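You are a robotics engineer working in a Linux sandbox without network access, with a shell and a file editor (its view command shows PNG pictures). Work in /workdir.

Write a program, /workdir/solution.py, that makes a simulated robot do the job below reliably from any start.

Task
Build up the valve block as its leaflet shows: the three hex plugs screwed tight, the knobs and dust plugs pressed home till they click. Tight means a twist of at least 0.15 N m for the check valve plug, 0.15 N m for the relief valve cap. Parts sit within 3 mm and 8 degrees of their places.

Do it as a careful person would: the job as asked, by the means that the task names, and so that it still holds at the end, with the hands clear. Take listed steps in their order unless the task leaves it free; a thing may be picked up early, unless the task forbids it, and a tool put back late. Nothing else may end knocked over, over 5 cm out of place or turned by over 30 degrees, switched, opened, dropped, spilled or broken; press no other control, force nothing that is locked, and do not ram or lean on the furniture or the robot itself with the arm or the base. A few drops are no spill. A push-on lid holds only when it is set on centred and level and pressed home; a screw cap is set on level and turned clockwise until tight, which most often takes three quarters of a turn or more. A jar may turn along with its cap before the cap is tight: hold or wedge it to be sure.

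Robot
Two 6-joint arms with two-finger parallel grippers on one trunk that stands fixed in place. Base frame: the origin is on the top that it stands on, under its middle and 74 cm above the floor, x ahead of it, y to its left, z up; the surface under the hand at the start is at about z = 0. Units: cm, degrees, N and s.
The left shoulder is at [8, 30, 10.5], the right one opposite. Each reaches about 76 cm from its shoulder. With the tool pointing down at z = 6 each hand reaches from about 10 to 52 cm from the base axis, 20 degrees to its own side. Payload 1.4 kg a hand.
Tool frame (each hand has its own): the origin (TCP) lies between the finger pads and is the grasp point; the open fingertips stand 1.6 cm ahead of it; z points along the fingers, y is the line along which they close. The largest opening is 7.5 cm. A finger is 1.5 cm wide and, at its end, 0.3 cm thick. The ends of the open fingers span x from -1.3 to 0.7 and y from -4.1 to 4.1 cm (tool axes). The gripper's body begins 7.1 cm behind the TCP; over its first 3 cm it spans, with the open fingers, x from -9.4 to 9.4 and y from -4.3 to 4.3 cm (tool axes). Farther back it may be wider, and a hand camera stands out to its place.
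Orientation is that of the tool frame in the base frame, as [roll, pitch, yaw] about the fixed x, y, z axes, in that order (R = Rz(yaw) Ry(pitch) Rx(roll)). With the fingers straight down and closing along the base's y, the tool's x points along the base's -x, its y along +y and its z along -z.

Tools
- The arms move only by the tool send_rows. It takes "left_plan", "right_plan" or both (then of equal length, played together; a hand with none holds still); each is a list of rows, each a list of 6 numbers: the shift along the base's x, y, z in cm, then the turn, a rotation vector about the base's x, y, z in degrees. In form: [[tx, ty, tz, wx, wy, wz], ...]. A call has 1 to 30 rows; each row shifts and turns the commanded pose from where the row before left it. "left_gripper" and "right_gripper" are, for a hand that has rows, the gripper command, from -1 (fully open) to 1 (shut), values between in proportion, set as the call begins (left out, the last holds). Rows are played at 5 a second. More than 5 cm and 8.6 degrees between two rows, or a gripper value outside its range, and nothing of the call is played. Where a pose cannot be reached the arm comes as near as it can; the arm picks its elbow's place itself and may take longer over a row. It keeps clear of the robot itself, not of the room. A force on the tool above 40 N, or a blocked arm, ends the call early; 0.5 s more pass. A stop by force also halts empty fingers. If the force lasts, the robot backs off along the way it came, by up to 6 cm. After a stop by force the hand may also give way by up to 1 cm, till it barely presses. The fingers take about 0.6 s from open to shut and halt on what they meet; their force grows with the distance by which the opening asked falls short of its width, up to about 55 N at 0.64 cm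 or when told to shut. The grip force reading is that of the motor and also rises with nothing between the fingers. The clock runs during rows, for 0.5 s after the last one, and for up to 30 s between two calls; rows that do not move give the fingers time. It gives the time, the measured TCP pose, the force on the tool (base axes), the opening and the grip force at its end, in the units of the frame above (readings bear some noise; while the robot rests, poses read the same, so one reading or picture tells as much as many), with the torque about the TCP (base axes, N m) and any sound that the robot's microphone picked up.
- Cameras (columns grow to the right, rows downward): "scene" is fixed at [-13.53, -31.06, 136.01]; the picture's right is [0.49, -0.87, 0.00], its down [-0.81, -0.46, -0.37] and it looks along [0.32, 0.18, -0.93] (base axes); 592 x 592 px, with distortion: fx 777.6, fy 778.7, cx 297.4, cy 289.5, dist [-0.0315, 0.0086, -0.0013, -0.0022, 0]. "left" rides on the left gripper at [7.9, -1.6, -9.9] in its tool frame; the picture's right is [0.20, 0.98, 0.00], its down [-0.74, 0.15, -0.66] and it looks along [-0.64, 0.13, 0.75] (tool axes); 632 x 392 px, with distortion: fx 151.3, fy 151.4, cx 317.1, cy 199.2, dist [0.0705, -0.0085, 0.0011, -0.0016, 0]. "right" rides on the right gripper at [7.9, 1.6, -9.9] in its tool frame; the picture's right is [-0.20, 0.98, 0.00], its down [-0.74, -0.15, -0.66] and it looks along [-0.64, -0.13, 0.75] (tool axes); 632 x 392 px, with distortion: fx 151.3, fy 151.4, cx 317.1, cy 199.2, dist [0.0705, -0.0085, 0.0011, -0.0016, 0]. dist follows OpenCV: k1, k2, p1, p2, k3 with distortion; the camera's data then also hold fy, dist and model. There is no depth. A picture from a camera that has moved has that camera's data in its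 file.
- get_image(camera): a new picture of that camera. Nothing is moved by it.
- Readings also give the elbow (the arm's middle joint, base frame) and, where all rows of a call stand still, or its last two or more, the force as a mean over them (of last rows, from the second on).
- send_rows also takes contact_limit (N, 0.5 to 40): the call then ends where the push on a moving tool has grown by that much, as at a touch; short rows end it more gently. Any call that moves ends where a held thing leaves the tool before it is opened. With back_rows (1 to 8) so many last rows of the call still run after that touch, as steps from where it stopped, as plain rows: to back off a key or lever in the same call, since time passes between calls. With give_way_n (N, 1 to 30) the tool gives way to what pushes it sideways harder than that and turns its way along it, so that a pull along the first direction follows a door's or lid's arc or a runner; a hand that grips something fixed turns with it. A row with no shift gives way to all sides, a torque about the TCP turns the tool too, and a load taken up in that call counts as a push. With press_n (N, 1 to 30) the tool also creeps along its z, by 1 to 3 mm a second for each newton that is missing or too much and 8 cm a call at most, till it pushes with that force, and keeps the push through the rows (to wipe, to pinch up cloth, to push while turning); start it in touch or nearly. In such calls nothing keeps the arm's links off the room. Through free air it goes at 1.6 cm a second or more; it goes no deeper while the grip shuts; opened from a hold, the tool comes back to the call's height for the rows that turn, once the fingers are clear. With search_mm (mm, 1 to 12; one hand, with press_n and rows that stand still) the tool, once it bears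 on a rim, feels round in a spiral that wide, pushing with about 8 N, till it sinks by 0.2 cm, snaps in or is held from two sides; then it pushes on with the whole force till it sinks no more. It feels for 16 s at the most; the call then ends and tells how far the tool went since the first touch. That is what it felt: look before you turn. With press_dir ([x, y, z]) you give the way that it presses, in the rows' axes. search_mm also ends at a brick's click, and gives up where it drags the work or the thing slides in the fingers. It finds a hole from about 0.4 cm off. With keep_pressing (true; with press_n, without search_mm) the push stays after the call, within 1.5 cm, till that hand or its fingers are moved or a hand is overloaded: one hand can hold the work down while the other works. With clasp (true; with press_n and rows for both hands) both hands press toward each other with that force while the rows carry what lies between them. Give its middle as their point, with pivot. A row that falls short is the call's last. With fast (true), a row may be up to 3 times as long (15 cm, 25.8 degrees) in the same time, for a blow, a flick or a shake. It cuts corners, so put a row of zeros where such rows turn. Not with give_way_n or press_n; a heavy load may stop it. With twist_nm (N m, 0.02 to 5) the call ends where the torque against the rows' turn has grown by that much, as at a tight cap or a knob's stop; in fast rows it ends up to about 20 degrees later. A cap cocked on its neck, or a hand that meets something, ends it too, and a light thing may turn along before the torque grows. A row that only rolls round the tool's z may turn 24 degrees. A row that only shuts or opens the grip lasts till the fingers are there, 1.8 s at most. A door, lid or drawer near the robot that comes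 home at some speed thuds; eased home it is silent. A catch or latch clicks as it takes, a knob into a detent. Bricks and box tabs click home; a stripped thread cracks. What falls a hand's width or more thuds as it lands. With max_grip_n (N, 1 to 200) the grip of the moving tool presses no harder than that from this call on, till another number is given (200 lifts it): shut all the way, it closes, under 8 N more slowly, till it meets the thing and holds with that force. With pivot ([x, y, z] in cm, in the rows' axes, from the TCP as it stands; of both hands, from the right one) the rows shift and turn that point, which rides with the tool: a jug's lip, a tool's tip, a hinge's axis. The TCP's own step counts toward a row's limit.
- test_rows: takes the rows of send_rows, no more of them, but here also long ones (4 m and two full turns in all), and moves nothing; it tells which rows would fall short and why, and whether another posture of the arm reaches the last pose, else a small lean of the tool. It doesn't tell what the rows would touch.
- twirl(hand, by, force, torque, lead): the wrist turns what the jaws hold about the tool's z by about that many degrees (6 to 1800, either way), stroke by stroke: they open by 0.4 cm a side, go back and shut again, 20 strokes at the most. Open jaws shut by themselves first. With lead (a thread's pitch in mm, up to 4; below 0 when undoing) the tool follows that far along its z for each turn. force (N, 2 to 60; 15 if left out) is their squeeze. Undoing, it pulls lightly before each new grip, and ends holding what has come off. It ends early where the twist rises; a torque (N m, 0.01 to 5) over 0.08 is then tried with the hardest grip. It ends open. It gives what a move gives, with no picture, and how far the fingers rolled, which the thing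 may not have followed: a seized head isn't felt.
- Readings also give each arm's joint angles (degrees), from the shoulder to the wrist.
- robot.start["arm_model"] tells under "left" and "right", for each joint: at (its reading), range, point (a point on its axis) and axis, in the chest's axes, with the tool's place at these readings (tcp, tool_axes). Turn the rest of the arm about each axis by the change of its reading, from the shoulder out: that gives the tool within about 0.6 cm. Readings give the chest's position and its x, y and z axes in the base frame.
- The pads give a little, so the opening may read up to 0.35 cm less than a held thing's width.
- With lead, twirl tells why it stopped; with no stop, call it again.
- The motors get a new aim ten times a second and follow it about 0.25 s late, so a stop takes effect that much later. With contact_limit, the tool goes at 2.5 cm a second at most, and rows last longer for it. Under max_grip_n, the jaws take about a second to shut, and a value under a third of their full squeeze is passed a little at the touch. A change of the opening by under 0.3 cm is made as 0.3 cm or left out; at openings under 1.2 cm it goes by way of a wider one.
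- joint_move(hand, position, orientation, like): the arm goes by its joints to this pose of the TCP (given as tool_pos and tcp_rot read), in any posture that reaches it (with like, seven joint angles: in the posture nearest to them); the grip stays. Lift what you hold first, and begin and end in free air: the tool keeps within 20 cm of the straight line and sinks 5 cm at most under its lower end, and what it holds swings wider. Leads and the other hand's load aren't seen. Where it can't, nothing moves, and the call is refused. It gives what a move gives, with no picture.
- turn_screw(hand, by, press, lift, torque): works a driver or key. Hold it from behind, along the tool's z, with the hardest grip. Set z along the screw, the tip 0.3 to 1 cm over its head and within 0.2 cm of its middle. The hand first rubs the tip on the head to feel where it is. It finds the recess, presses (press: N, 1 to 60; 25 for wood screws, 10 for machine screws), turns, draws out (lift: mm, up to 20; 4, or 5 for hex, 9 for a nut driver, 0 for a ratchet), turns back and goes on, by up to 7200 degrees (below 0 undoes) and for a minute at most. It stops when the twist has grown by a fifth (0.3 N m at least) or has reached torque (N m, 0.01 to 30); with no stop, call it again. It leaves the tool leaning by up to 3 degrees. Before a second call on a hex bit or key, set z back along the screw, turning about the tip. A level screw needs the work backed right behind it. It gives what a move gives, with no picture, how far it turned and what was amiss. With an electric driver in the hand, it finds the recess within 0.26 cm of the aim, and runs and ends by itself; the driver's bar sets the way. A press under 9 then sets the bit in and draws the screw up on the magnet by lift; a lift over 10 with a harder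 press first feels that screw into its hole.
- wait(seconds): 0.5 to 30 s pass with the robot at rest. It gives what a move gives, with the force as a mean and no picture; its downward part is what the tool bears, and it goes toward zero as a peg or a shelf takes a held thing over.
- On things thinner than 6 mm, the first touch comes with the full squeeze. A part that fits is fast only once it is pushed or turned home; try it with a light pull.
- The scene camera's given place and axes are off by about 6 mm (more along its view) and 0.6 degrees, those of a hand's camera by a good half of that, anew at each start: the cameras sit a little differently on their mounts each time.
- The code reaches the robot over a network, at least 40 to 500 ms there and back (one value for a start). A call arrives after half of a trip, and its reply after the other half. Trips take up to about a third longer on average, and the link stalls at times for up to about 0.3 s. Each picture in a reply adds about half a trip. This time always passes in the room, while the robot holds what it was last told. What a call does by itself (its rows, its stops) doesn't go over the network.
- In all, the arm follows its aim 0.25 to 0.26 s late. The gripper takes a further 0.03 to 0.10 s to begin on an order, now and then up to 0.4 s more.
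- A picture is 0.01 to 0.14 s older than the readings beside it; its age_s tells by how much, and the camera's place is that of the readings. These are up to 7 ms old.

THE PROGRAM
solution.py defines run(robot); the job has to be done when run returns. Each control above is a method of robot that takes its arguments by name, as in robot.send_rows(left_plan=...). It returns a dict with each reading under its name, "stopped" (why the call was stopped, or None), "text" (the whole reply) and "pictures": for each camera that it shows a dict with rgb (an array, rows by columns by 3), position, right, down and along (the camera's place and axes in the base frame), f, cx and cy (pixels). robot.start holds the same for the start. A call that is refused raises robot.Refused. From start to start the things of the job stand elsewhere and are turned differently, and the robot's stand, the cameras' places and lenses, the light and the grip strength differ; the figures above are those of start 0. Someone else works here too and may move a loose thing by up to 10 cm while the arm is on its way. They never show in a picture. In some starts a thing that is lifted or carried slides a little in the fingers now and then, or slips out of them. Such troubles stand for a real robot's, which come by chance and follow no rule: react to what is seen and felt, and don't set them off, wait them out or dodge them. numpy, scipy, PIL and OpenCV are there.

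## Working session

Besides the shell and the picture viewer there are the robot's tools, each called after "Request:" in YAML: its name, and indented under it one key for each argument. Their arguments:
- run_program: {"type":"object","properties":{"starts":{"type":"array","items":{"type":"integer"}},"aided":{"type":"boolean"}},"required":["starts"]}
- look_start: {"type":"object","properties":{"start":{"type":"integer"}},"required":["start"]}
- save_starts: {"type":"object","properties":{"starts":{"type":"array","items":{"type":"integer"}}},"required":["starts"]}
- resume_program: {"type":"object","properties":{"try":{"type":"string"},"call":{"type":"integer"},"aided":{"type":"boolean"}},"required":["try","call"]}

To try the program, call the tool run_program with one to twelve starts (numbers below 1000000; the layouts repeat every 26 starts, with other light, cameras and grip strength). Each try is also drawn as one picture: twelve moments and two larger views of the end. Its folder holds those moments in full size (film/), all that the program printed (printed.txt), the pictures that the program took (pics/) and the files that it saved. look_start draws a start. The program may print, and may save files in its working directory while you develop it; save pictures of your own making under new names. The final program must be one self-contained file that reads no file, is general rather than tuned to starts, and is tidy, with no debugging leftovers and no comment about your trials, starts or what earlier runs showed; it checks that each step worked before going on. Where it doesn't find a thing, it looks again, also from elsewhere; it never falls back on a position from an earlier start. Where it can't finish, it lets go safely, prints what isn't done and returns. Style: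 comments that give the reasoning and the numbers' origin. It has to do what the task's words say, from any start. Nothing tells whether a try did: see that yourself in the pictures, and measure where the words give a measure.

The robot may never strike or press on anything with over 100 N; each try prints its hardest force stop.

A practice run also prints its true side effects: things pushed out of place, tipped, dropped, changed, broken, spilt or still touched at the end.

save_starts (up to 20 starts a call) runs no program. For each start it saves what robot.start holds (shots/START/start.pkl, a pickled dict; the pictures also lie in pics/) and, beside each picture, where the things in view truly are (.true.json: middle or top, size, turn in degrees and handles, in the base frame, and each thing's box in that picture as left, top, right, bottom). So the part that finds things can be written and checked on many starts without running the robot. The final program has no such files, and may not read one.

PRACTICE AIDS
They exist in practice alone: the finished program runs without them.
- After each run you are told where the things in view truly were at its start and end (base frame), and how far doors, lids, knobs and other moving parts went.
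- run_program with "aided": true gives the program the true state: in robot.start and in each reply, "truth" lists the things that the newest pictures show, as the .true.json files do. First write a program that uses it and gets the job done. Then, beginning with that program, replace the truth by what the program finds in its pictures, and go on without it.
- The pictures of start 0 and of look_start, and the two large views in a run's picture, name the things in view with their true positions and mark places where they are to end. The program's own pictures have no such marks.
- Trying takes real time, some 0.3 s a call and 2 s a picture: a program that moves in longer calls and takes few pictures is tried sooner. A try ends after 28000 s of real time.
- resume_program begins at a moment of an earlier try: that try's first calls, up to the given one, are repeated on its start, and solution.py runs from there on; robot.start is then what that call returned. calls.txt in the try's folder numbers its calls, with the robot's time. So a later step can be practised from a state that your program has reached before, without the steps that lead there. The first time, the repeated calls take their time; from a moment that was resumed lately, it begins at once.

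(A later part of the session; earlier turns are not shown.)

```bash
cd /workdir && wc -l src/* && cat src/55_find*
```

```text
   133 src/10_base.py
   454 src/20_arm.py
   299 src/30_block.py
   368 src/40_parts.py
   199 src/50_room.py
   396 src/55_find.py
   246 src/60_look.py
   512 src/70_handle.py
   370 src/80_job.py
  2977 total
# ---------------------------------------------------------------------------------------------
# Finding the trays, the leaflet and the loose parts
# ---------------------------------------------------------------------------------------------

GREYS = ("steel", "black", "rubber")
SPOOL_HOLE = np.array([8.7, 0.0, 0.0])  # in a tray's frame
PEGS = [np.array([x, y, 0.0]) for x in (-8.7, 2.9) for y in (6.2, -6.2)]


def alike(first, second):
    """Whether two colours can be taken for each other."""
    return first == second or {first, second} <= set(GREYS)


def best_of(find):
    return max(find.values(), key=lambda part: part.gain)


def bench_tint(views, block):
    """The bare bench's hue in one camera's views, taken before and behind the block."""
    spots = block.point([[x, y, -TOP] for x in (-15, -13, -11, 10, 12, 14) for y in range(-14, 15, 2)])
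    samples = []
    for view in views:
        pixels = view.pixel(spots[view.holds(spots)])
        samples.append(lookup(log_colours(view.rgb), pixels[lookup(view.hidden, pixels) == 0]))
    return np.median(np.vstack(samples), axis=0)[:2]


class Plan:
    """A colour map of all views, laid on a level plane and seen from above."""

    STEP = 0.4

    def __init__(self, room, views, colour, height):
        self.corner = np.array([4.0, room.block.origin[1] - 50])
        x, y = np.meshgrid(np.arange(0, 58, self.STEP), np.arange(0, 120, self.STEP))
        points = np.stack([x + self.corner[0], y + self.corner[1], np.full(x.shape, height)], -1)
        total, self.weight = np.zeros(x.shape), np.zeros(x.shape)
        for view in views:
            way = points - view.eye
            pixels = view.pixel(points)
            seen = (view.holds(points) & (lookup(view.hidden, pixels) == 0)
                    & ~room.behind_block(view.eye, points, 0.3))
            weight = seen * (way[..., 2] * 400 / norm(way) ** 3) ** 2
            total += weight * lookup(colour_map(view, colour), pixels)
            self.weight += weight
        self.values = total / (self.weight + 1e-9)

    def best_fit(self, points, signs, low, high, headings):
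        """The place and heading at which the map is high at some points and low at the others."""
        signed = np.where(self.weight > 0.003, self.values - 0.5, 0).astype(np.float32)
        first, last = ((np.array(end) - self.corner) / self.STEP for end in (low, high))
        best = (-np.inf,)
        for heading in headings:
            cells = np.round((points @ turn([0, 0, heading]).T)[:, :2] / self.STEP).astype(int)
            half = np.abs(cells).max(0)
            kernel = np.zeros(2 * half[::-1] + 1, np.float32)
            np.add.at(kernel, tuple((cells + half).T[::-1]), signs)
            score = cv2.filter2D(signed, -1, kernel, borderType=cv2.BORDER_CONSTANT)
            score = score[int(first[1]):int(last[1]), int(first[0]):int(last[0])]
            cell = np.array(np.unravel_index(score.argmax(), score.shape)[::-1]) + first.astype(int)
            best = max(best, (score.max() / len(points), *(cell * self.STEP + self.corner), heading))
        return best[1:]


def tray_outline(half):
    outline = Outline()
    for side in (0, 1):
        normal, along = np.eye(3)[side], np.eye(3)[1 - side]
        run = np.linspace(-1, 1, 30)[:, None] * (half[1 - side] - 0.6) * along + TRAY_TOP * UP
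        for sign in (-1, 1):
            outline.add(run + sign * half[side] * normal, along, sign * normal, "wood")
    return outline


def fit_tray(views, half, place):
    """A tray as a box, its edges fitted to all views from a rough place (x, y, heading)."""
    outline, place = tray_outline(half), np.array(place, float)

    def posed(trial):
        return outline.posed(np.r_[trial[:2], 0], turn([0, 0, trial[2]]))

    for reach in (6, 3, 2):
        now, edges = posed(place), []
        for view in views:
            found, normal, contrast = now.search(view, reach)
            use = (view.holds(now.points) & (lookup(view.hidden, found) == 0) & (contrast > 0.06)
                   & (norm(now.points - view.eye) < 36))
            if use.any():
                edges.append((view, use, found[use], normal[use]))

        def misfit(trial):
            points = posed(trial).points
            return np.concatenate([(trial - place) * 0.3] + [
                ((view.pixel(points[use]) - found) * normal).sum(1)
                for view, use, found, normal in edges])

        place = least_squares(misfit, place, loss="cauchy", f_scale=reach / 3).x
    return np.r_[place[:2], 0], turn([0, 0, place[2]]), half


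def find_furniture(room, views):
    """Puts the three trays and the two leaflets into the room."""
    y = room.block.origin[1]
    wood, trays = Plan(room, views, "wood", TRAY_TOP), []
    for half, low, high in ((TRAY_HALF, 15, 36), (TRAY_HALF, -40, -15), (KIT_HALF, 46, 62)):
        outline = tray_outline(half)
        gaps = np.array([-2.0, -1.2, -0.4, 0.4, 1.2, 2.0])
        points = outline.points + gaps[:, None, None] * outline.outward
        place = wood.best_fit(points.reshape(-1, 3), np.repeat(-np.sign(gaps), len(outline.points)),
                              (18, y + low), (44, y + high), np.arange(-24, 25, 2))
        trays.append(fit_tray(views, half, place))
    room.trays, (middle, axes, half) = trays[:2], trays[2]
    # The other kit's parts are low along its near side, with tall shafts farther off.
    room.kit = [trays[2], (middle, axes, np.r_[half[:2] - 0.7, 4.0]),
                (middle + axes @ [0, 7, 0], axes, np.array([half[0], 6.0, 10.5]))]
    gaps = np.array([-2.0, -1.2, -0.4, 0.4, 1.2, 2.0])
    foot = np.array([[gap, side, 0] for gap in gaps for side in np.linspace(-20.5, 20.5, 60)])
    place = Plan(room, views, "pale", 0.0).best_fit(foot, np.sign(foot[:, 0]), (38, y - 14),
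                                                    (58, y + 14), np.arange(-16, 17, 1))
    room.leaflets = [room.board(*place, 22.0), room.board(middle[0] + 15, middle[1] + 22, 0, 26.0)]
    room.surveyed = True


class Finder:
    """Keeps the room's list of loose parts true to the pictures.

    A find is a spot where something lies, with the best reading of it for each kind it may be.
    """

    def __init__(self, room):
        self.room = room
        self.finds = []
        self.loose = {kind: kind.count for kind in KINDS}
        self.blanks = []  # spots at which the fingers have got nothing
        self.emptied = []  # spots from which a perched part has been taken

    def blanks_at(self, part):
        return sum(norm(part.centre - spot) < 1.5 for spot in self.blanks)

    def share_out(self):
        """Gives the kinds that are still loose to the finds that they fit best."""
        slots = [kind for kind, count in self.loose.items() for _ in range(count)]
        worth = np.array([[find[kind].gain * find[kind].match if kind in find else 0
                           for kind in slots] for find in self.finds], float)
        worth = worth.reshape(len(self.finds), len(slots))
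        for row, find in zip(worth, self.finds):
            row *= 0.5 ** self.blanks_at(best_of(find))
        self.room.parts = [self.finds[i][slots[j]] for i, j
                           in zip(*linear_sum_assignment(worth, maximize=True)) if worth[i, j] > 0]

    def patches(self, views, centre, level, colour, half, most=3, skip=None):
        """Cuts of the views that show a place best, with what cannot be told there blanked."""
        grey = colour in GREYS and level < TOP - 0.5
        probes = centre + np.vstack([np.zeros(3), 0.7 * circle(6)])
        worth = []
        for view in views:
            way = centre - view.eye
            if norm(way) < 40 and view.holds(centre, 3):
                clear = 1 - self.room.unclear(view, probes, level, grey).mean()
                if clear > 0.5:
                    worth.append((clear / norm(way), view))
        patches = []
        for _, view in sorted(worth, key=lambda pair: -pair[0])[:most]:
            patch = Patch(view, centre, half, 0.12)
            coarse = self.room.unclear(view, patch.points[::2, ::2], level, grey)
            patch.known *= 1 - cv2.resize(coarse.astype(np.float32), patch.known.shape)
            for part in self.room.parts + self.room.tall():
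                way = part.centre - view.eye
                near = norm(np.cross(unit(way), patch.ray)) * patch.range < half + part.kind.length
                if part is not skip and near and (alike(part.kind.colour, colour)
                                                  or norm(way) < patch.range):
                    patch.hide(part)
            patches.append(patch)
        return patches

    def identify(self, views, spot, level, kinds, skip=None):
        """For each of these kinds that may lie at a spot, the pose that fits the views best."""
        half = max(np.hypot(kind.length / 2, kind.radius) for kind in kinds) + 0.6
        patches = self.patches(views, np.r_[spot[:2], level + 1.1], level, kinds[0].colour, half,
                               skip=skip)
        find, shifts = {}, square(1.0, 0.1)
        # Parts mostly stand upright, so in far views any other pose has to fit clearly better.
        handicap = 0.96 if sum(patch.range < 21 for patch in patches) > 2 else 0.93

        def ranked(kind, axes, patches):
            parts = [Part(kind, np.r_[spot[:2], level + kind.depth(axis)], axis) for axis in axes]
            parts = [best_place(patches, part, shifts, True) for part in parts]
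            return sorted(parts, key=lambda part: -part.gain * (part.axis[2] > 0.99 or handicap))

        for kind in kinds if patches else ():
            likely = [part.axis for part in ranked(kind, kind.resting_axes(), patches[:2])[:6]]
            pose, *rivals = ranked(kind, likely + [UP] * (0 in kind.rests), patches)
            if abs(pose.axis[2]) < 0.99:
                pose = ranked(kind, turn(np.outer(range(-15, 16, 5), UP)) @ pose.axis, patches)[0]
            part = best_place(patches, pose, square(0.3, 0.1))
            part.doubtful = any(rival.gain > 0.87 * pose.gain for rival in rivals
                                if abs(rival.axis[2] - part.axis[2]) > 0.1)
            if self.room.bears(part):
                find[kind] = part
        best = max([part.gain for part in find.values()], default=0)
        return {kind: part for kind, part in find.items()
                if part.gain > 0.6 * best and part.match > 0.2}

    def locate(self, views, part, reach=1.0, most=3):
        """A part whose height and axis are known, at the level shift that fits the views best."""
        half = np.hypot(part.kind.length / 2, part.kind.radius) + 0.3
        patches = self.patches(views, part.centre, self.room.level(part.centre), part.kind.colour,
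                               half, most, part)
        if not patches:
            return Part(part.kind, part.centre, part.axis)
        return best_place(patches, part, square(reach, reach / 15))

    def shows(self, view, part):
        """Whether nothing keeps a view from showing a part that lies there."""
        return bool(self.patches([view], part.centre, self.room.level(part.centre),
                                 part.kind.colour, 0.0, skip=part))

    def missing(self, kind, match=0.0):
        """How many loose parts of a kind have not been found, with a match above that."""
        return self.loose[kind] - sum(part.kind is kind and part.match > match
                                      for part in self.room.parts)

    def forget(self, part):
        self.finds = [find for find in self.finds if part not in find.values()]
        self.share_out()

    def find_hole(self, knob, views):
        """Tips a knob to where a view shows its hole, the only mark on it; tells if one does.

        The hole is darker than the flat round it by over 0.65, other spots by 0.35 at most.
        """
        level, options = self.room.level(knob.centre), [(0.48, None)]
        aside = square(0.9, 0.05)[:, :2]
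        aside = aside[norm(aside) < 0.92]
        for patch in self.patches(views, knob.centre, level, "black", 2.0, 4, knob):
            middle = best_place([patch], knob, square(0.8, 0.1)).at(KNOB.waist)
            light = log_colours(patch.cut(patch.view.rgb))[..., 2]
            ways = aside @ patch.plane - np.sqrt(1 - norm(aside) ** 2)[:, None] * patch.ray
            first = unit(np.cross(ways, patch.plane[0]))
            spokes = circle(8)[:, :2] @ np.stack([first, np.cross(ways, first)], 1)
            hole, flat = (sample(light, patch.project(middle + KNOB.waist * ways[:, None] + radius
                                                      * spokes)) for radius in (0.2, 0.68))
            depth = np.sort(flat, 1)[:, :3].mean(1) - hole.mean(1)
            if patch.range < 28:
                options.append((depth.max(), -ways[depth.argmax()]))
        axis = max(options, key=lambda option: option[0])[1]
        if axis is not None:
            knob.tip(axis)
            if not knob.perched:
                knob.centre[2], knob.perched = level + KNOB.depth(axis), True
        return axis is not None

    def recheck(self, part, views):
        """What fresh views make of a known part: the part anew, or None where it is gone.

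        It is placed as the first view shows it. One view alone can only put it in doubt.
        """
        old = next(find for find in self.finds if part in find.values())
        level, known = part.foot if part.views else self.room.level(part.centre), views + part.views
        if part.perched:
            found = self.locate(views, part)
            found.perched = True
            find = {part.kind: found} if found.seen else {}
        else:
            kinds = [kind for kind in self.wanted() if alike(kind.colour, part.kind.colour)]
            kinds = list(dict.fromkeys([part.kind] + kinds))
            find = self.identify(views, part.centre, level, kinds, part)
            if find and norm((best_of(find).centre - part.centre)[:2]) < 0.8 and part.views:
                find = self.identify(known, part.centre, level, kinds, part)
            else:
                known = views
        # A spool mirrors its tray so well that only the fingers can tell that it is gone.
        hidden = part.kind is SPOOL and part.perched and self.blanks_at(part) < 2
        if not find and (len(views) == 1 or hidden):
            part.doubtful = True
            return part
        self.finds = [other for other in self.finds if other is not old] + [find] * bool(find)
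        self.share_out()
        for fresh in find.values():
            if fresh in self.room.parts:
                if fresh.kind is KNOB:
                    fresh.doubtful = not self.find_hole(fresh, known)
                found = self.locate(views[:1], fresh, 0.6)
                fresh.centre = found.centre if found.seen else fresh.centre
                return fresh
        return None

    def in_hand(self, arm, view, reach=0.7):
        """The held part as the hand's own camera shows it; the pads leave it little freedom."""
        held, kind = arm.load, arm.load.kind
        patch = Patch(arm.in_tool(view), held.centre, np.hypot(kind.length / 2, kind.radius), 0.08)
        patch.known *= 1 - patch.cut(np.float32(hand_mask(arm, arm.width, 1)))
        level = np.linalg.inv(arm.pose()[1])
        shifts = square(reach, 0.03)
        if kind not in RINGS:  # between the pads it cannot be off to the side
            shifts = np.outer(np.arange(-reach, reach + 0.01, 0.02), level @ unit(np.cross(
                arm.pose()[1][:, 1], UP)))
        else:
            shifts = shifts @ level.T
        return best_place([patch], held, shifts)

    def sticks_out(self, view, kind, bore, radius):
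        """Whether a part's colour shows round a bore's opening, and not only down in it."""
        for patch in self.patches([view], bore, TOP, kind.colour, 1.5):
            rim = bore + (radius + 0.05) * circle(20)
            outside = patch.known * (1 - patch.shrunk(patch.paint(patch.canvas(), rim, 100)))
            return (patch.cut(colour_map(view, kind.colour)) * outside > 0.55).sum() > 9
        return False

    def seeds(self, view, levels):
        """Spots (colour, place, level) at which the view shows something of a part's size."""
        # Grey parts would merge with the block and the leaflet where they show next to them.
        rays = view.ray(np.stack(np.meshgrid(*(np.arange(0.5, size, 2) for size in view.size)), -1))
        boxes = self.room.leaflets + self.room.body() * (TOP not in levels)
        grey = np.any([meets_box(view.eye, rays, np.inf, middle, axes, half + 0.25)
                       for middle, axes, half in boxes], axis=0)
        grey = cv2.resize(np.uint8(grey), view.size, interpolation=cv2.INTER_NEAREST)
        for colour in ("red", "blue", "green", "yellow", "black", "steel"):
            mask = np.uint8((colour_map(view, colour) > 0.55)
                            & (view.hidden + grey * (colour in GREYS) == 0))
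            _, _, stats, centres = cv2.connectedComponentsWithStats(mask)
            for area, pixel in zip(stats[1:, cv2.CC_STAT_AREA], centres[1:]):
                if not 8 <= area < 4000:
                    continue
                rays = view.ray(pixel + np.array([[0, 0], [1, 0], [0, 1]]))
                solid = norm(np.cross(rays[1] - rays[0], rays[2] - rays[0]))
                for level in levels:
                    spot = view.ground(pixel, level + 1.1)
                    size = area * solid * norm(spot - view.eye) ** 2
                    if (0.35 < size < 18 and norm(spot - view.eye) < 36 and spot[0] > -2
                            and level in self.room.level(spot + 1.3 * circle(6))
                            and not self.off_limits(spot)
                            and not self.room.unclear(view, spot[None], level, colour in GREYS)[0]):
                        yield colour, spot, level

    def off_limits(self, spot):
        return any(box_distance(spot * [1, 1, 0], *box) < 0
                   for box in self.room.kit[:1] + self.room.leaflets)

    def explained(self, view, colour, spot):
        """Whether a sure find of that colour lies on the view's ray through a spot."""
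        ray = unit(spot - view.eye)
        known = [part for part in map(best_of, self.finds) if part.match > part.kind.sure]
        for part in known + self.room.fitted:
            aside = norm(np.cross(part.balls()[:, :3] - view.eye, ray)).min()
            if alike(part.kind.colour, colour) and aside < part.kind.radius + 0.2:
                return True
        return False

    def wanted(self):
        """The kinds that may lie about. Spools and O-rings leave their trays only by accident."""
        return [kind for kind in KINDS if self.loose[kind] > sum(
            part.kind is kind and part.perched and not self.blanks_at(part)
            for part in self.room.parts)]

    def discover(self, views, levels=(0.0, FOOT_HALF[2], TRAY_TOP), wanted=None):
        """Adds the things that the views show and the list does not hold yet."""
        wanted, tried = wanted or self.wanted(), []
        for view in views:
            for colour, spot, level in self.seeds(view, levels):
                kinds = [kind for kind in wanted if alike(kind.colour, colour)]
                if kinds and not self.explained(view, colour, spot) and not any(
                        norm(spot - entry[2]) < 0.7 and alike(colour, entry[1]) for entry in tried):
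                    tried.append((view, colour, spot, self.identify(views, spot, level, kinds)))
        tried = [entry for entry in tried if entry[3]]
        tried.sort(key=lambda entry: -best_of(entry[3]).gain * best_of(entry[3]).match)
        for view, colour, spot, find in tried:
            if not self.explained(view, colour, spot):
                near = [other for other in self.finds if best_of(find).clashes(best_of(other))]
                if near:  # another reading of what lies there
                    near[0].update({**find, **near[0]})
                else:
                    self.finds.append(find)
        self.share_out()

    def look_in_trays(self, views, thorough):
        """Spools stand in a hole of their tray, and O-rings hang on its pegs.

        After a thorough look, a spool counts as there even unseen: it is too tall to overlook.
        """
        places = [(SPOOL, SPOOL_HOLE, 0.6)] + [(kind, peg, 2.6) for peg in PEGS for kind in RINGS]
        for (middle, axes, _), (kind, place, foot) in product(self.room.trays, places):
            part = Part(kind, middle + axes @ place + (foot + kind.length / 2) * UP)
            if any(norm(part.centre - spot) < 1.5 for spot in self.emptied + [
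                    find[kind].centre for find in self.finds if kind in find]):
                continue
            found = self.locate(views, part, 0.8) if kind in self.wanted() else part
            if found.match > max(kind.least, 0.15):
                part = found
            elif kind is SPOOL and thorough:
                part.gain = part.match = 0.15
            if part.match:
                part.perched = True
                self.finds.append({kind: part})
        self.share_out()
```

```bash
cd /workdir && cat src/70_handle*
```

```text
# ---------------------------------------------------------------------------------------------
# Taking parts, standing them up and handing them on
# ---------------------------------------------------------------------------------------------

BITE = 0.45  # the fingertips end this far past the point at which they pinch
GIVE = 0.05  # by this much a light touch reads too deep
TILTS = np.array([0, 12, -12, 24, -24, 34, -34, 43])  # beyond these the hand meets the bench
HEADINGS = np.arange(0, 360, 10)

# left: the part's tilt after the hand has done what it can to right it; risk: the share of the
# cost that is due to tight gaps and earlier failures; direct: it can go straight to its seat.
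Grip = namedtuple("Grip", "arm point axes joints opening left risk cost axis askew direct")


def tips_beyond(axes, way, width=0.0):
    """How far the fingertips' corners reach that way, from the point at which they pinch."""
    corners = axes @ np.array([[x, 0, BITE + 0.15] for x in (FRONT, FINGER[0, 1])]).T
    return (way @ corners).max(-1) + np.abs(axes[..., 1] @ way) * width / 2


def ring_grips(ring):
    """An O-ring would fold if squeezed across, so it is taken by its cord.

    On its peg, the hand is rolled to bring one finger under its outside.
    """
    rolls = (25, -25) if ring.perched else (0,)
    axes = np.array([aimed(HEADINGS, tilt, roll) for tilt in (0, 14, -14, 26) for roll in rolls])
    side = np.resize([-1, 1], len(axes))[:, None, None]
    cord = ring.centre + (ring.kind.radius - 0.5) * side * unit(axes[..., 1] * [1, 1, 0])
    return cord - (TIP - 0.1) * axes[..., 2], axes, ring.kind.width


def square_grips(part, floor):
    """Tool points, axes and the part's width, as [style, heading], with the pads square to it.

    In one style the part sits alike in the hand.
    """
    kind, headings, width = part.kind, HEADINGS, part.kind.width
    if kind in RINGS:
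        return ring_grips(part)
    if abs(part.axis[2]) < 0.99 and kind is not KNOB:
        headings = np.degrees(np.arctan2(part.axis[1], part.axis[0])) + np.array([0, 180])
    if part.axis[2] < 0.99:
        width = 2 * kind.radius
    axes = aimed(headings, TILTS[:, None])
    heights = np.full(axes.shape[:2], kind.waist)
    if kind.hem:
        heights = np.where(axes[..., 2] @ part.axis < 0.1, np.minimum(
            kind.hem + tips_beyond(axes, -part.axis), kind.length + 0.1), kind.length / 2)
    pinch = part.at(heights)
    pinch[..., 2] = np.maximum(pinch[..., 2], floor + 0.15 + tips_beyond(axes, -UP))
    return pinch - (TIP - BITE) * axes[..., 2], axes, width


def askew_grips(part, floor, axes, aside):
    """Tool points and openings for any axes, and whether the pads get far enough round the part.

    It may lie that far off to one side; then one finger rakes it to the middle.
    """
    kind, rise = part.kind, np.outer(axes[..., 1] @ part.axis, UP)
    near, far = kind.depth(rise), kind.depth(-rise)
    height = kind.waist if part.axis[2] > 0.99 else kind.length / 2
    pinch = part.at(height) + axes[..., 1] * (
        aside + (far - near) / 2 - (height - kind.length / 2) * rise[:, 2])[:, None]
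    openings = near + far + 2 * np.abs(aside) + 0.7
    lift = np.maximum(floor + 0.15 + tips_beyond(axes, -UP, openings + 0.3) - pinch[:, 2], 0)
    sound = (lift < 0.45) & (openings <= WIDE) & (openings * np.abs(axes[:, 2, 1]) < 1.8)
    return pinch + np.outer(lift, UP) - (TIP - BITE) * axes[..., 2], openings, sound


def gripped(part, point, axes):
    """A part in the tool frame, once the pads have pushed it to the middle and square to them."""
    held, kind = part.seen_from(point, axes), part.kind
    if kind is KNOB:
        held.centre[1] -= held.at(kind.waist)[1]
    elif kind not in RINGS:
        held.centre[1], held.axis = 0, -UP if kind is BALL else unit(held.axis * [1, 0, 1])
    return held


def awkward(joints):
    """A cost that prefers postures with the wrist near the middle of its range."""
    return np.abs(joints[..., 5]) / 100 + np.abs(joints[..., 4] - 90) / 60


class Handler(Bench):
    """Finds a part and ends up holding it upright in a hand that can bring it to its seat."""

    def __init__(self, robot):
        super().__init__(robot)
        self.finder = Finder(self.room)
        self.failures = []  # the grips that did not work
        self.unfound = 0  # how many of its kind were missing when a part was last taken

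    # -- planning

    def usable(self, arm, points, axes, opening, skip=(), rise=2.5, margin=3.0):
        """Joint angles at tool poses and straight above them, and the least gap on the way."""
        gaps, joints = np.full(len(points), -9.0), np.zeros((len(points), 2, 6))
        good = (axes[:, 2, 2] < -0.5) & (norm((points - arm.base)[:, :2]) < 62)
        if good.any():
            low, reached = arm.solve(points[good], axes[good], margin=margin)
            joints[good, 0] = low
            good[good] = reached
        if good.any():
            high, reached = arm.solve(points[good] + rise * UP, axes[good], joints[good, 0], margin)
            joints[good, 1] = high
            good[good] = reached
        if good.any():
            way = np.concatenate([joints[good], joints[good].mean(1, keepdims=True)], 1)
            opening = np.broadcast_to(opening, good.shape)[good, None]
            gaps[good] = self.room.clearance(arm, way, opening, skip=skip).min(1)
        return joints, gaps

    @staticmethod
    def first_reachable(arm, joints, order, sink=0.6):
        """The first of these pairs of postures that the robot lets the arm take."""
        return next((i for i in order[:25] if arm.can_reach(joints[i, ::-1], sink=sink)), None)

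    def put_poses(self, arm, held, seat, margin=3.0):
        """Tool axes and postures that hold a part over its seat, spun about it, best first."""
        tool = np.array([0.0, 1.0, 0.0])
        tool = unit(tool - (tool @ held.axis) * held.axis)
        axes = turn(np.outer(HEADINGS, UP)) @ np.array([np.cross(tool, held.axis), tool, held.axis])
        points = seat.point(seat.aim) - axes @ held.at(0)
        # The gaps are judged with the fingertips just clear of the block.
        lowest = (points[:, None] + fingertips(held.kind.width) @ transposed(axes))[..., 2].min()
        lift = max(TOP + 0.2 - lowest, 0)
        joints, gaps = self.usable(arm, points + lift * UP, axes, held.kind.width + 0.6, (),
                                   max(seat.rim, 0) + 2.0 - seat.aim - lift, margin)
        cost = awkward(joints[:, 0]) + norm(joints[:, 1] - arm.joints) / 400
        cost -= np.minimum(gaps, 0.5)
        order = [i for i in cost.argsort() if gaps[i] > 0]
        return axes[order], joints[order]

    def plan_grip(self, part, seat, like=None):
        """The best way to take a part: straight to its seat, or else on to a free place.

        With like, the hand is there already and keeps near that grip.
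        """
        ways = [(0.0, partial(self.plain_grips, 1.3)), (0.7, partial(self.plain_grips, 0.7))]
        if part.kind not in RINGS and not (part.perched and part.centre[2] > 2):
            ways.append((2.0, self.cornered_grips))
        options = []
        for cost, way in ways:
            grips = [grip._replace(cost=grip.cost + cost)
                     for arm in ([like.arm] if like else self.able)
                     for grip in way(arm, part, seat, like)]
            grips.sort(key=lambda grip: grip.cost)
            options += grips[:12]
            if grips and grips[0].risk < 1.2:
                break
        options.sort(key=lambda grip: grip.cost)
        for slack, grip in product((0.6, 0.25), options):
            if grip.arm.can_reach(grip.joints[::-1], slack, slack):
                part.axis = grip.axis
                return grip
        raise Trouble(f"there is no way to take the {part.kind.name}")

    def destined(self, grip, part, seat, fits, style=0):
        """A grip with the note whether it leads straight to the seat; fits caches that by style."""
        if style not in fits:
            held = gripped(part, grip.point, grip.axes)
            fits[style] = len(self.put_poses(grip.arm, held, seat, 4.5)[1]) > 1
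        # A spool that is put down has to lie, and is hard to get upright again.
        detour = 0 if fits[style] else 30 if part.kind is SPOOL else 4
        return grip._replace(direct=fits[style], cost=grip.cost + detour)

    def plain_grips(self, room, arm, part, seat, like):
        """Yields clear grips with the pads square to the part, and open by that much beyond it."""
        kind, upright = part.kind, part.axis[2] > 0.99
        ready = (upright or kind is SPOOL) and not part.lodged
        for axis in [part.axis] + [-part.axis] * (kind.reversible and not upright):
            part.axis = axis
            points, axes, width = square_grips(part, max(part.foot, self.room.level(part.centre)))
            styles = np.indices(points.shape[:2])[0]
            fits = {} if ready else dict.fromkeys(styles[:, 0], False)
            keep = norm(turn_of(axes @ like.axes.T)) < 11 if like else styles >= 0
            openings = np.full(keep.sum(), width + room)
            for i, grip in self.rate(arm, part, points[keep], axes[keep], openings)[0].items():
                yield self.destined(grip, part, seat, fits, styles[keep][i])

    def cornered_grips(self, arm, part, seat, like):
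        """Yields unlike grips for a part in a tight spot, only to get it out of there.

        The gaps are too narrow for a grid to hit, so the best of random grips are varied on.
        """
        random, found = self.room.random, []
        axes = aimed(*random.uniform([0, -38, -30], [360, 46, 30], (1500, 3)).T)
        if like:
            axes = turn(random.normal(0, 2, (200, 3))) @ like.axes
        aside = random.uniform(-2.5, 2.5, len(axes)) * random.integers(2, size=len(axes))
        floor = max(part.foot, self.room.level(part.centre))
        for spread in (1.5, 1) if like else (7, 5, 3, 2, 2):
            points, openings, sound = askew_grips(part, floor, axes, aside)
            axes, aside = axes[sound], aside[sound]
            grips, gaps = self.rate(arm, part, points[sound], axes, openings[sound], True)
            costs = 100 - gaps
            for i, grip in grips.items():
                costs[i] = grip.cost + abs(aside[i]) / 2
                found.append(grip._replace(cost=costs[i]))
            if gaps.max(initial=-9) < -3:
                break
            best = costs.argsort()[:40].repeat(8)
            noise = random.normal(0, spread, (len(best), 4))
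            axes, aside = turn(noise[:, :3]) @ axes[best], aside[best] + noise[:, 3] / 15
        fits = {} if part.kind is BALL else {0: False}
        while found:
            best = min(found, key=lambda grip: grip.cost)
            yield self.destined(best, part, seat, fits)
            found = [grip for grip in found if np.abs(grip.joints - best.joints).max() > 5]

    def rate(self, arm, part, points, axes, openings, askew=False):
        """The grips that keep clear of everything else, by their numbers, and all their gaps."""
        joints, gaps = self.usable(arm, points, axes, openings, [part])
        least = 0.01 if part.kind in RINGS else 0.1
        for share in (0.67, 0.33) * askew:  # nothing else may lie between the fingers
            if (clear := gaps > least).any():
                gaps[clear] = np.minimum(gaps[clear], self.room.clearance(
                    arm, joints[clear, 0], share * openings[clear], skip=[part]))
        clear = np.flatnonzero(gaps > least)
        if not len(clear):
            return {}, gaps
        points, axes, joints, openings = points[clear], axes[clear], joints[clear], openings[clear]
        # Where the bench itself is the nearest thing, the gap to the others is what counts.
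        higher = self.usable(arm, points + 0.6 * UP, axes, openings, [part])[1]
        risks = (2 * np.maximum(0.6 - gaps[clear], 0) + 1.5 * (1 - higher.clip(0, 1))
                 + np.maximum(1.5 - arm.own_gap(joints[:, 0]), 0))
        for failed in self.failures:
            risks += 2.0 * ((norm(points - failed.point) < 1.5)
                            & (norm(turn_of(axes @ failed.axes.T)) < 25))
        eyes = points + 2.5 * UP + axes @ arm.nominal_eye
        blind = self.room.behind_block(eyes, part.centre, 0.6) & (part.foot < TOP - 1)
        left = tilt_of(apply(aimed(0, np.arange(-39, 46, 3)), (part.axis @ axes)[:, None])).min(1)
        costs = (risks + tilt_of(-axes[..., 2]) / 15 + awkward(joints[:, 0]) + 1.5 * blind
                 + norm(part.centre - arm.base) / 30 + (part.axis[2] < 0.99) * left / 4)
        return {i: Grip(arm, *row, part.axis, askew, False) for i, *row
                in zip(clear, points, axes, joints, openings, left, risks, costs)}, gaps

    def free_places(self, giver, seat):
        """Places on the bench with room all round, best for the hand nearest to the seat."""
        x, y = np.meshgrid(np.arange(15, 45, 2.0), np.arange(-42, 43, 2.0) + self.block.origin[1])
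        places = np.c_[x.ravel(), y.ravel(), np.zeros(x.size)]
        room = np.min([box_distance(places + UP, *box) - 2 * (box[2][2] > 5)
                       for box in self.room.boxes()]
                      + [rod_distance(places + UP, *rod) for rod in self.room.rods()], axis=0)
        taker = min(self.able, key=lambda arm: norm(arm.base - seat.point(0)))
        cost = -np.minimum(room, 6) + norm(places - giver.pose()[0]) / 20
        for arm in (giver, taker):
            cost += np.maximum(np.abs(norm(places - arm.base) - 29) - 6, 0) * 0.6
        return places[[i for i in cost.argsort() if room[i] > 2.5]]

    # -- doing

    def touch(self, grip):
        """Feels for the bench or the tray near a grip. Gives how much higher the hand really is.

        Away from the block the arm's height is off by up to 1 cm. The fingers go down on either
        side of the part if there is room, or else on a free spot near it.
        """
        arm, opening, options = grip.arm, min(grip.opening + 0.8, WIDE), []
        shifts = np.vstack([np.zeros(3)] + [radius * circle(12) for radius in (3.5, 5, 7, 10)])
        lean = np.degrees(np.cross(grip.axes[:, 2], -UP))
        for share in (0, 0.5):
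            axes = turn(share * lean) @ grip.axes
            tips = fingertips(opening) @ axes.T
            points = grip.point + TIP * (grip.axes - axes)[:, 2] + shifts
            levels = self.room.level(points[:, None, None] + tips[:, None] + 0.8 * circle(6))
            floors = levels.max((1, 2))
            points[:, 2] = floors + 0.7 - tips[:, 2].min()
            joints, gaps = self.usable(arm, points, np.tile(axes, (len(points), 1, 1)), opening)
            good = (gaps > 0.5) & (levels.min((1, 2)) == floors) & np.isin(floors, (0, TRAY_TOP))
            cost = norm(shifts) + 6 * share + 3 * np.maximum(2 - arm.own_gap(joints[:, 0]), 0)
            cost += self.room.random.uniform(0, 5 * (len(self.failures) > 1), len(cost))
            options += [(cost[i], share or norm(shifts[i]), floors[i], joints[i])
                        for i in np.flatnonzero(good)]
        options.sort(key=lambda option: option[0])
        i = self.first_reachable(arm, np.array([option[3] for option in options]),
                                 range(len(options)), 2.0)
        if i is None:
            return 0.0
        _, detour, floor, joints = options[i]
        if detour:
            self.travel(arm, joints[1], opening, rest=1)
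        arm.slide(*arm.pose(joints[0]), speed=6.0, opening=opening, free=False)
        felt = arm.feel(0.45, 2.0, firm=True)
        point, axes = felt or arm.pose()
        error = floor - GIVE - (point + fingertips(arm.width) @ axes.T)[:, 2].min()
        if not felt or abs(error) > 1.3:
            raise Trouble("the fingers did not find the bench")
        arm.correct(error * UP)
        if detour:
            arm.rise(3.0)
            self.travel(arm, grip.joints[1], grip.opening, rest=1)
        return error

    def take(self, grip, part, view):
        """From above the part that a view has shown: down, shut, and up again with it."""
        arm, kind, planned = grip.arm, part.kind, part.centre
        ring, self.unfound = kind in RINGS, self.finder.missing(kind)
        if part.lodged:  # a touch may send it down
            self.finder.forget(part)
        if part.centre[2] < TOP - 1:
            ray = part.centre - view.eye  # seen from higher up, a part lies farther off
            part.centre = part.centre - self.touch(grip) * (view.arm is arm) * ray * [1, 1, 0] / ray[2]
        arm.slide(grip.point + part.centre - planned + 1.4 * UP, grip.axes, speed=6.0, rest=3,
                  opening=grip.opening)
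        view = self.snap(arm)
        found = self.finder.locate([view], part, 0.8)
        if found.seen:
            part.centre = found.centre
        elif found.views and kind is not SPOOL:
            raise Trouble(f"the {kind.name} is no longer there")
        point = grip.point + part.centre - planned
        stop = point + 0.5 * ring * UP  # the last bit presses on the O-ring's peg
        if arm.slide(stop, grip.axes, speed=4.0, rest=3):
            arm.settle(stop, grip.axes, 0.08, height=0.13)
        if norm(arm.miss(stop, grip.axes, TIP * UP)[0]) > 0.45:
            raise Trouble(f"something keeps the fingers from the {kind.name}")
        if ring:
            arm.slide(point, grip.axes, speed=2.0, rest=3, free=False)
        held = gripped(part, *arm.pose())
        arm.shut(kind.squeeze)
        # The pads give by about 0.1 cm; a hexagon may be held by its corners.
        least, most = kind.width - 0.4, kind.width + (0.3 if kind in SCREWED else 0.02)
        if ring:
            least, most = 0.25, 0.85
        elif part.axis[2] < 0.99 or grip.askew or part.lodged:
            least, most = 0.6 * kind.width, min(grip.opening - 0.2, 2 * kind.radius + kind.length)
        if not least < arm.width < most:
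            width = arm.width
            arm.let_go(grip.opening)
            self.finder.blanks.append(part.centre)
            raise Trouble(f"the fingers shut to {width} cm, which is no {kind.name}")
        arm.load, arm.held_width = held, arm.width
        arm.slide(point + 2.3 * UP, grip.axes, speed=5.0, rest=3, free=False)
        self.finder.forget(part)
        if part.perched and not part.lodged:
            self.finder.emptied.append(part.centre)
            self.room.pegs += [(part.centre - 0.5 * UP, UP, 1.3, 0.9)] * ring
        if kind not in (BALL, SPOOL):  # these mirror the fingers, and show where they are not
            if self.room.behind_block(arm.camera(arm.joints)[0], part.centre + 2.3 * UP, 1.0):
                arm.rise(4.0)
            found = self.finder.in_hand(arm, self.snap(arm))
            arm.load = found if found.seen else held
        arm.correct(-arm.local)

    def release(self, arm, opening=None, rise=2.5):
        arm.let_go(opening or arm.width + 0.7)
        arm.rise(rise)
        arm.correct(-arm.local)

    def rest_poses(self, arm, seat, tilt):
        """Tool poses that put the held part down at that tilt, with their costs.

        From 22 degrees a part rights itself. A knob that is not upright would roll back, so it
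        is rested in one of the block's ports, which holds it at any tilt.
        """
        held, kind = arm.load, arm.load.kind
        axes = aimed(0, np.arange(-46, 50, 3.0))
        if kind in RINGS:
            side = unit(np.cross(held.axis, [1, 0, 0]))
            axes = np.array([[np.cross(side, held.axis), side, held.axis]])
        miss = np.abs(tilt_of(axes @ held.axis) - tilt)
        keep = miss < (22 if tilt == 0 else miss.min() + 15 if kind is KNOB else 5)
        axes = (turn(np.outer(HEADINGS[::2], UP))[:, None] @ axes[keep]).reshape(-1, 3, 3)
        miss = np.tile(miss[keep], len(HEADINGS[::2]))
        if kind is KNOB and tilt:  # a ball of 1.4 cm in a hole of 1.03 cm
            places = np.array([place for place in self.block.point(list(PORTS.values()))
                               if all(norm(part.centre - place) > 3 for part in self.room.parts)])
            points = places[:, None] + 0.97 * UP - axes @ held.at(kind.waist)
        else:
            places = self.free_places(arm, seat)[:48:4]
            drop = np.maximum(kind.depth(axes @ held.axis) - (axes @ held.centre)[:, 2],
                              -(fingertips(arm.width + 0.7) @ transposed(axes))[..., 2].min(1))
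            points = places[:, None] - (axes @ held.centre) * [1, 1, 0] + np.outer(drop + 0.03, UP)
        cost = np.maximum(miss, 2) / 3 + np.arange(len(places))[:, None] / 4
        return points.reshape(-1, 3), np.tile(axes, (len(places), 1, 1)), cost.ravel()

    def plan_rest(self, arm, seat):
        """Where to put the held part: upright, or else so that the next grip gets it further."""
        held, kind = arm.load, arm.load.kind
        for tilt in (0, 1) if kind is KNOB else kind.rests:
            points, axes, cost = self.rest_poses(arm, seat, tilt)
            if not len(points):
                continue
            joints, gaps = self.usable(arm, points + 0.1 * UP, axes, arm.width + 1.2)
            cost += awkward(joints[:, 0]) - np.minimum(arm.own_gap(joints[:, 0]), 3)
            cost += self.room.random.uniform(0, 2 if tilt else 0, len(cost))
            options = []
            for i in [i for i in cost.argsort() if gaps[i] > 0][:12]:
                part = held.posed(points[i], axes[i])
                if tilt == 0:
                    part = Part(kind, np.r_[part.centre[:2], kind.length / 2])
                try:
                    left = self.plan_grip(part, seat).left if tilt else 0
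                except Trouble:
                    left = 180
                if arm.can_reach(joints[i, ::-1]):
                    options.append((left, points[i], axes[i], joints[i, 1], part))
                    if left < max(18, tilt_of(part.axis) - 72):
                        break
            if options:
                return min(options, key=lambda option: option[0])[1:]
        raise Trouble(f"there is no place for the {kind.name}")

    def set_down(self, arm, seat):
        """Puts the held part on a free place, as upright as the hand can tilt it."""
        point, axes, above, part = self.plan_rest(arm, seat)
        part.perched = part.centre[2] > TOP
        self.travel(arm, above)
        if part.perched:
            self.align(arm, part.centre)
        arm.slide(point + 0.6 * UP, axes, speed=5.0, rest=3)
        if part.perched:
            arm.settle(point + 0.6 * UP, axes, 0.12)
        arm.feel(0.35, 2.0)
        arm.follow([arm.joints], free=False)  # takes the weight off it
        part.gain = part.match = 2.0
        self.finder.finds.append({part.kind: part})
        self.release(arm, arm.width + 1.2)
        self.finder.share_out()
        return part

    def take_stock(self, views=()):
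        """Looks all over the bench for the furniture and for the loose parts."""
        views = [*views, *self.survey(views=views)]
        find_furniture(self.room, views)
        self.finder.finds = [find for find in self.finder.finds if not (
            best_of(find).perched and best_of(find).kind in (SPOOL, *RINGS))]
        self.finder.share_out()
        self.finder.look_in_trays(views, True)
        self.finder.discover(views)
        return views

    def search(self, kind, near=None):
        """Looks round a place, then all over the bench, till a missing part of that kind shows."""
        finder, missing = self.finder, self.finder.missing(kind, kind.sure)
        if not finder.missing(kind):
            return
        for radius in () if near is None else (13, 26):
            for view in self.survey(near, radius):
                finder.look_in_trays([view], False)
                finder.discover([view])
                if finder.missing(kind, kind.sure) < missing:
                    return
        views = self.take_stock()
        if finder.missing(kind, kind.sure) >= missing:
            finder.discover(views, [TOP], [kind])  # last, as the block's holes and marks mislead

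    def confirm(self, part, arm):
        """A fresh view of a part, if possible from where the hand is, and the part as it shows."""
        view = self.snap(arm)
        if not self.finder.shows(view, part):
            view = self.look_at(part)
        return view, self.finder.recheck(part, [view]) if self.finder.shows(view, part) else part

    def examine(self, part, views=()):
        """Looks at a part from three sides to tell how it lies, or where it has gone."""
        views = list(views)
        while len(views) < 3:
            views.append(self.look_at(part, views))
        if self.finder.recheck(part, views) is None:
            self.finder.discover(views)

    def fetch(self, seat):
        """Gives the arm that holds the seat's part, upright and within reach of the seat."""
        kind, examined, spot = seat.kind, np.full(3, np.inf), None
        missing = min(self.finder.missing(kind), self.finder.loose[kind] - 1)
        for _ in range(24):
            if self.finder.missing(kind) > missing:
                self.search(kind, spot)
                missing = self.finder.missing(kind)
            parts = [part for part in self.room.parts if part.kind is kind]
            if not parts:
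                break
            # Of a pair, the left one goes to the left seat.
            part = min(parts, key=lambda part: norm(part.centre - spot) if spot is not None else (
                self.finder.blanks_at(part), -part.centre[1] * seat.bore[1]))
            spot = part.centre
            try:
                grip = self.plan_grip(part, seat)
            except Trouble:
                if norm(spot - examined) < 1.5:
                    self.finder.blanks.append(spot)
                    raise
                self.examine(part)
                examined = spot
                continue
            self.travel(grip.arm, grip.joints[1], grip.opening)
            view, fresh = self.confirm(part, grip.arm)
            if fresh is None or fresh.kind is not kind:
                continue
            spot = fresh.centre
            if fresh.doubtful and norm(spot - examined) > 1.5:
                self.examine(fresh, [view])
                examined = spot
            elif (norm(spot - part.centre) < 1.2 and abs(fresh.axis @ part.axis) > 0.9
                  and abs(fresh.axis[2] - part.axis[2]) < 0.2):
                try:
                    grip = self.plan_grip(fresh, seat, grip)
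                except Trouble:
                    continue
                if np.abs(grip.joints[1] - grip.arm.joints).max() > (1 if grip.askew else 4):
                    self.travel(grip.arm, grip.joints[1], grip.opening, rest=1)
                self.failures.append(grip)
                self.take(grip, fresh, view)
                self.failures.pop()
                if grip.direct:
                    return grip.arm
                spot, examined = self.set_down(grip.arm, seat).centre, np.full(3, np.inf)
        raise Trouble(f"no {kind.name} could be taken")
```

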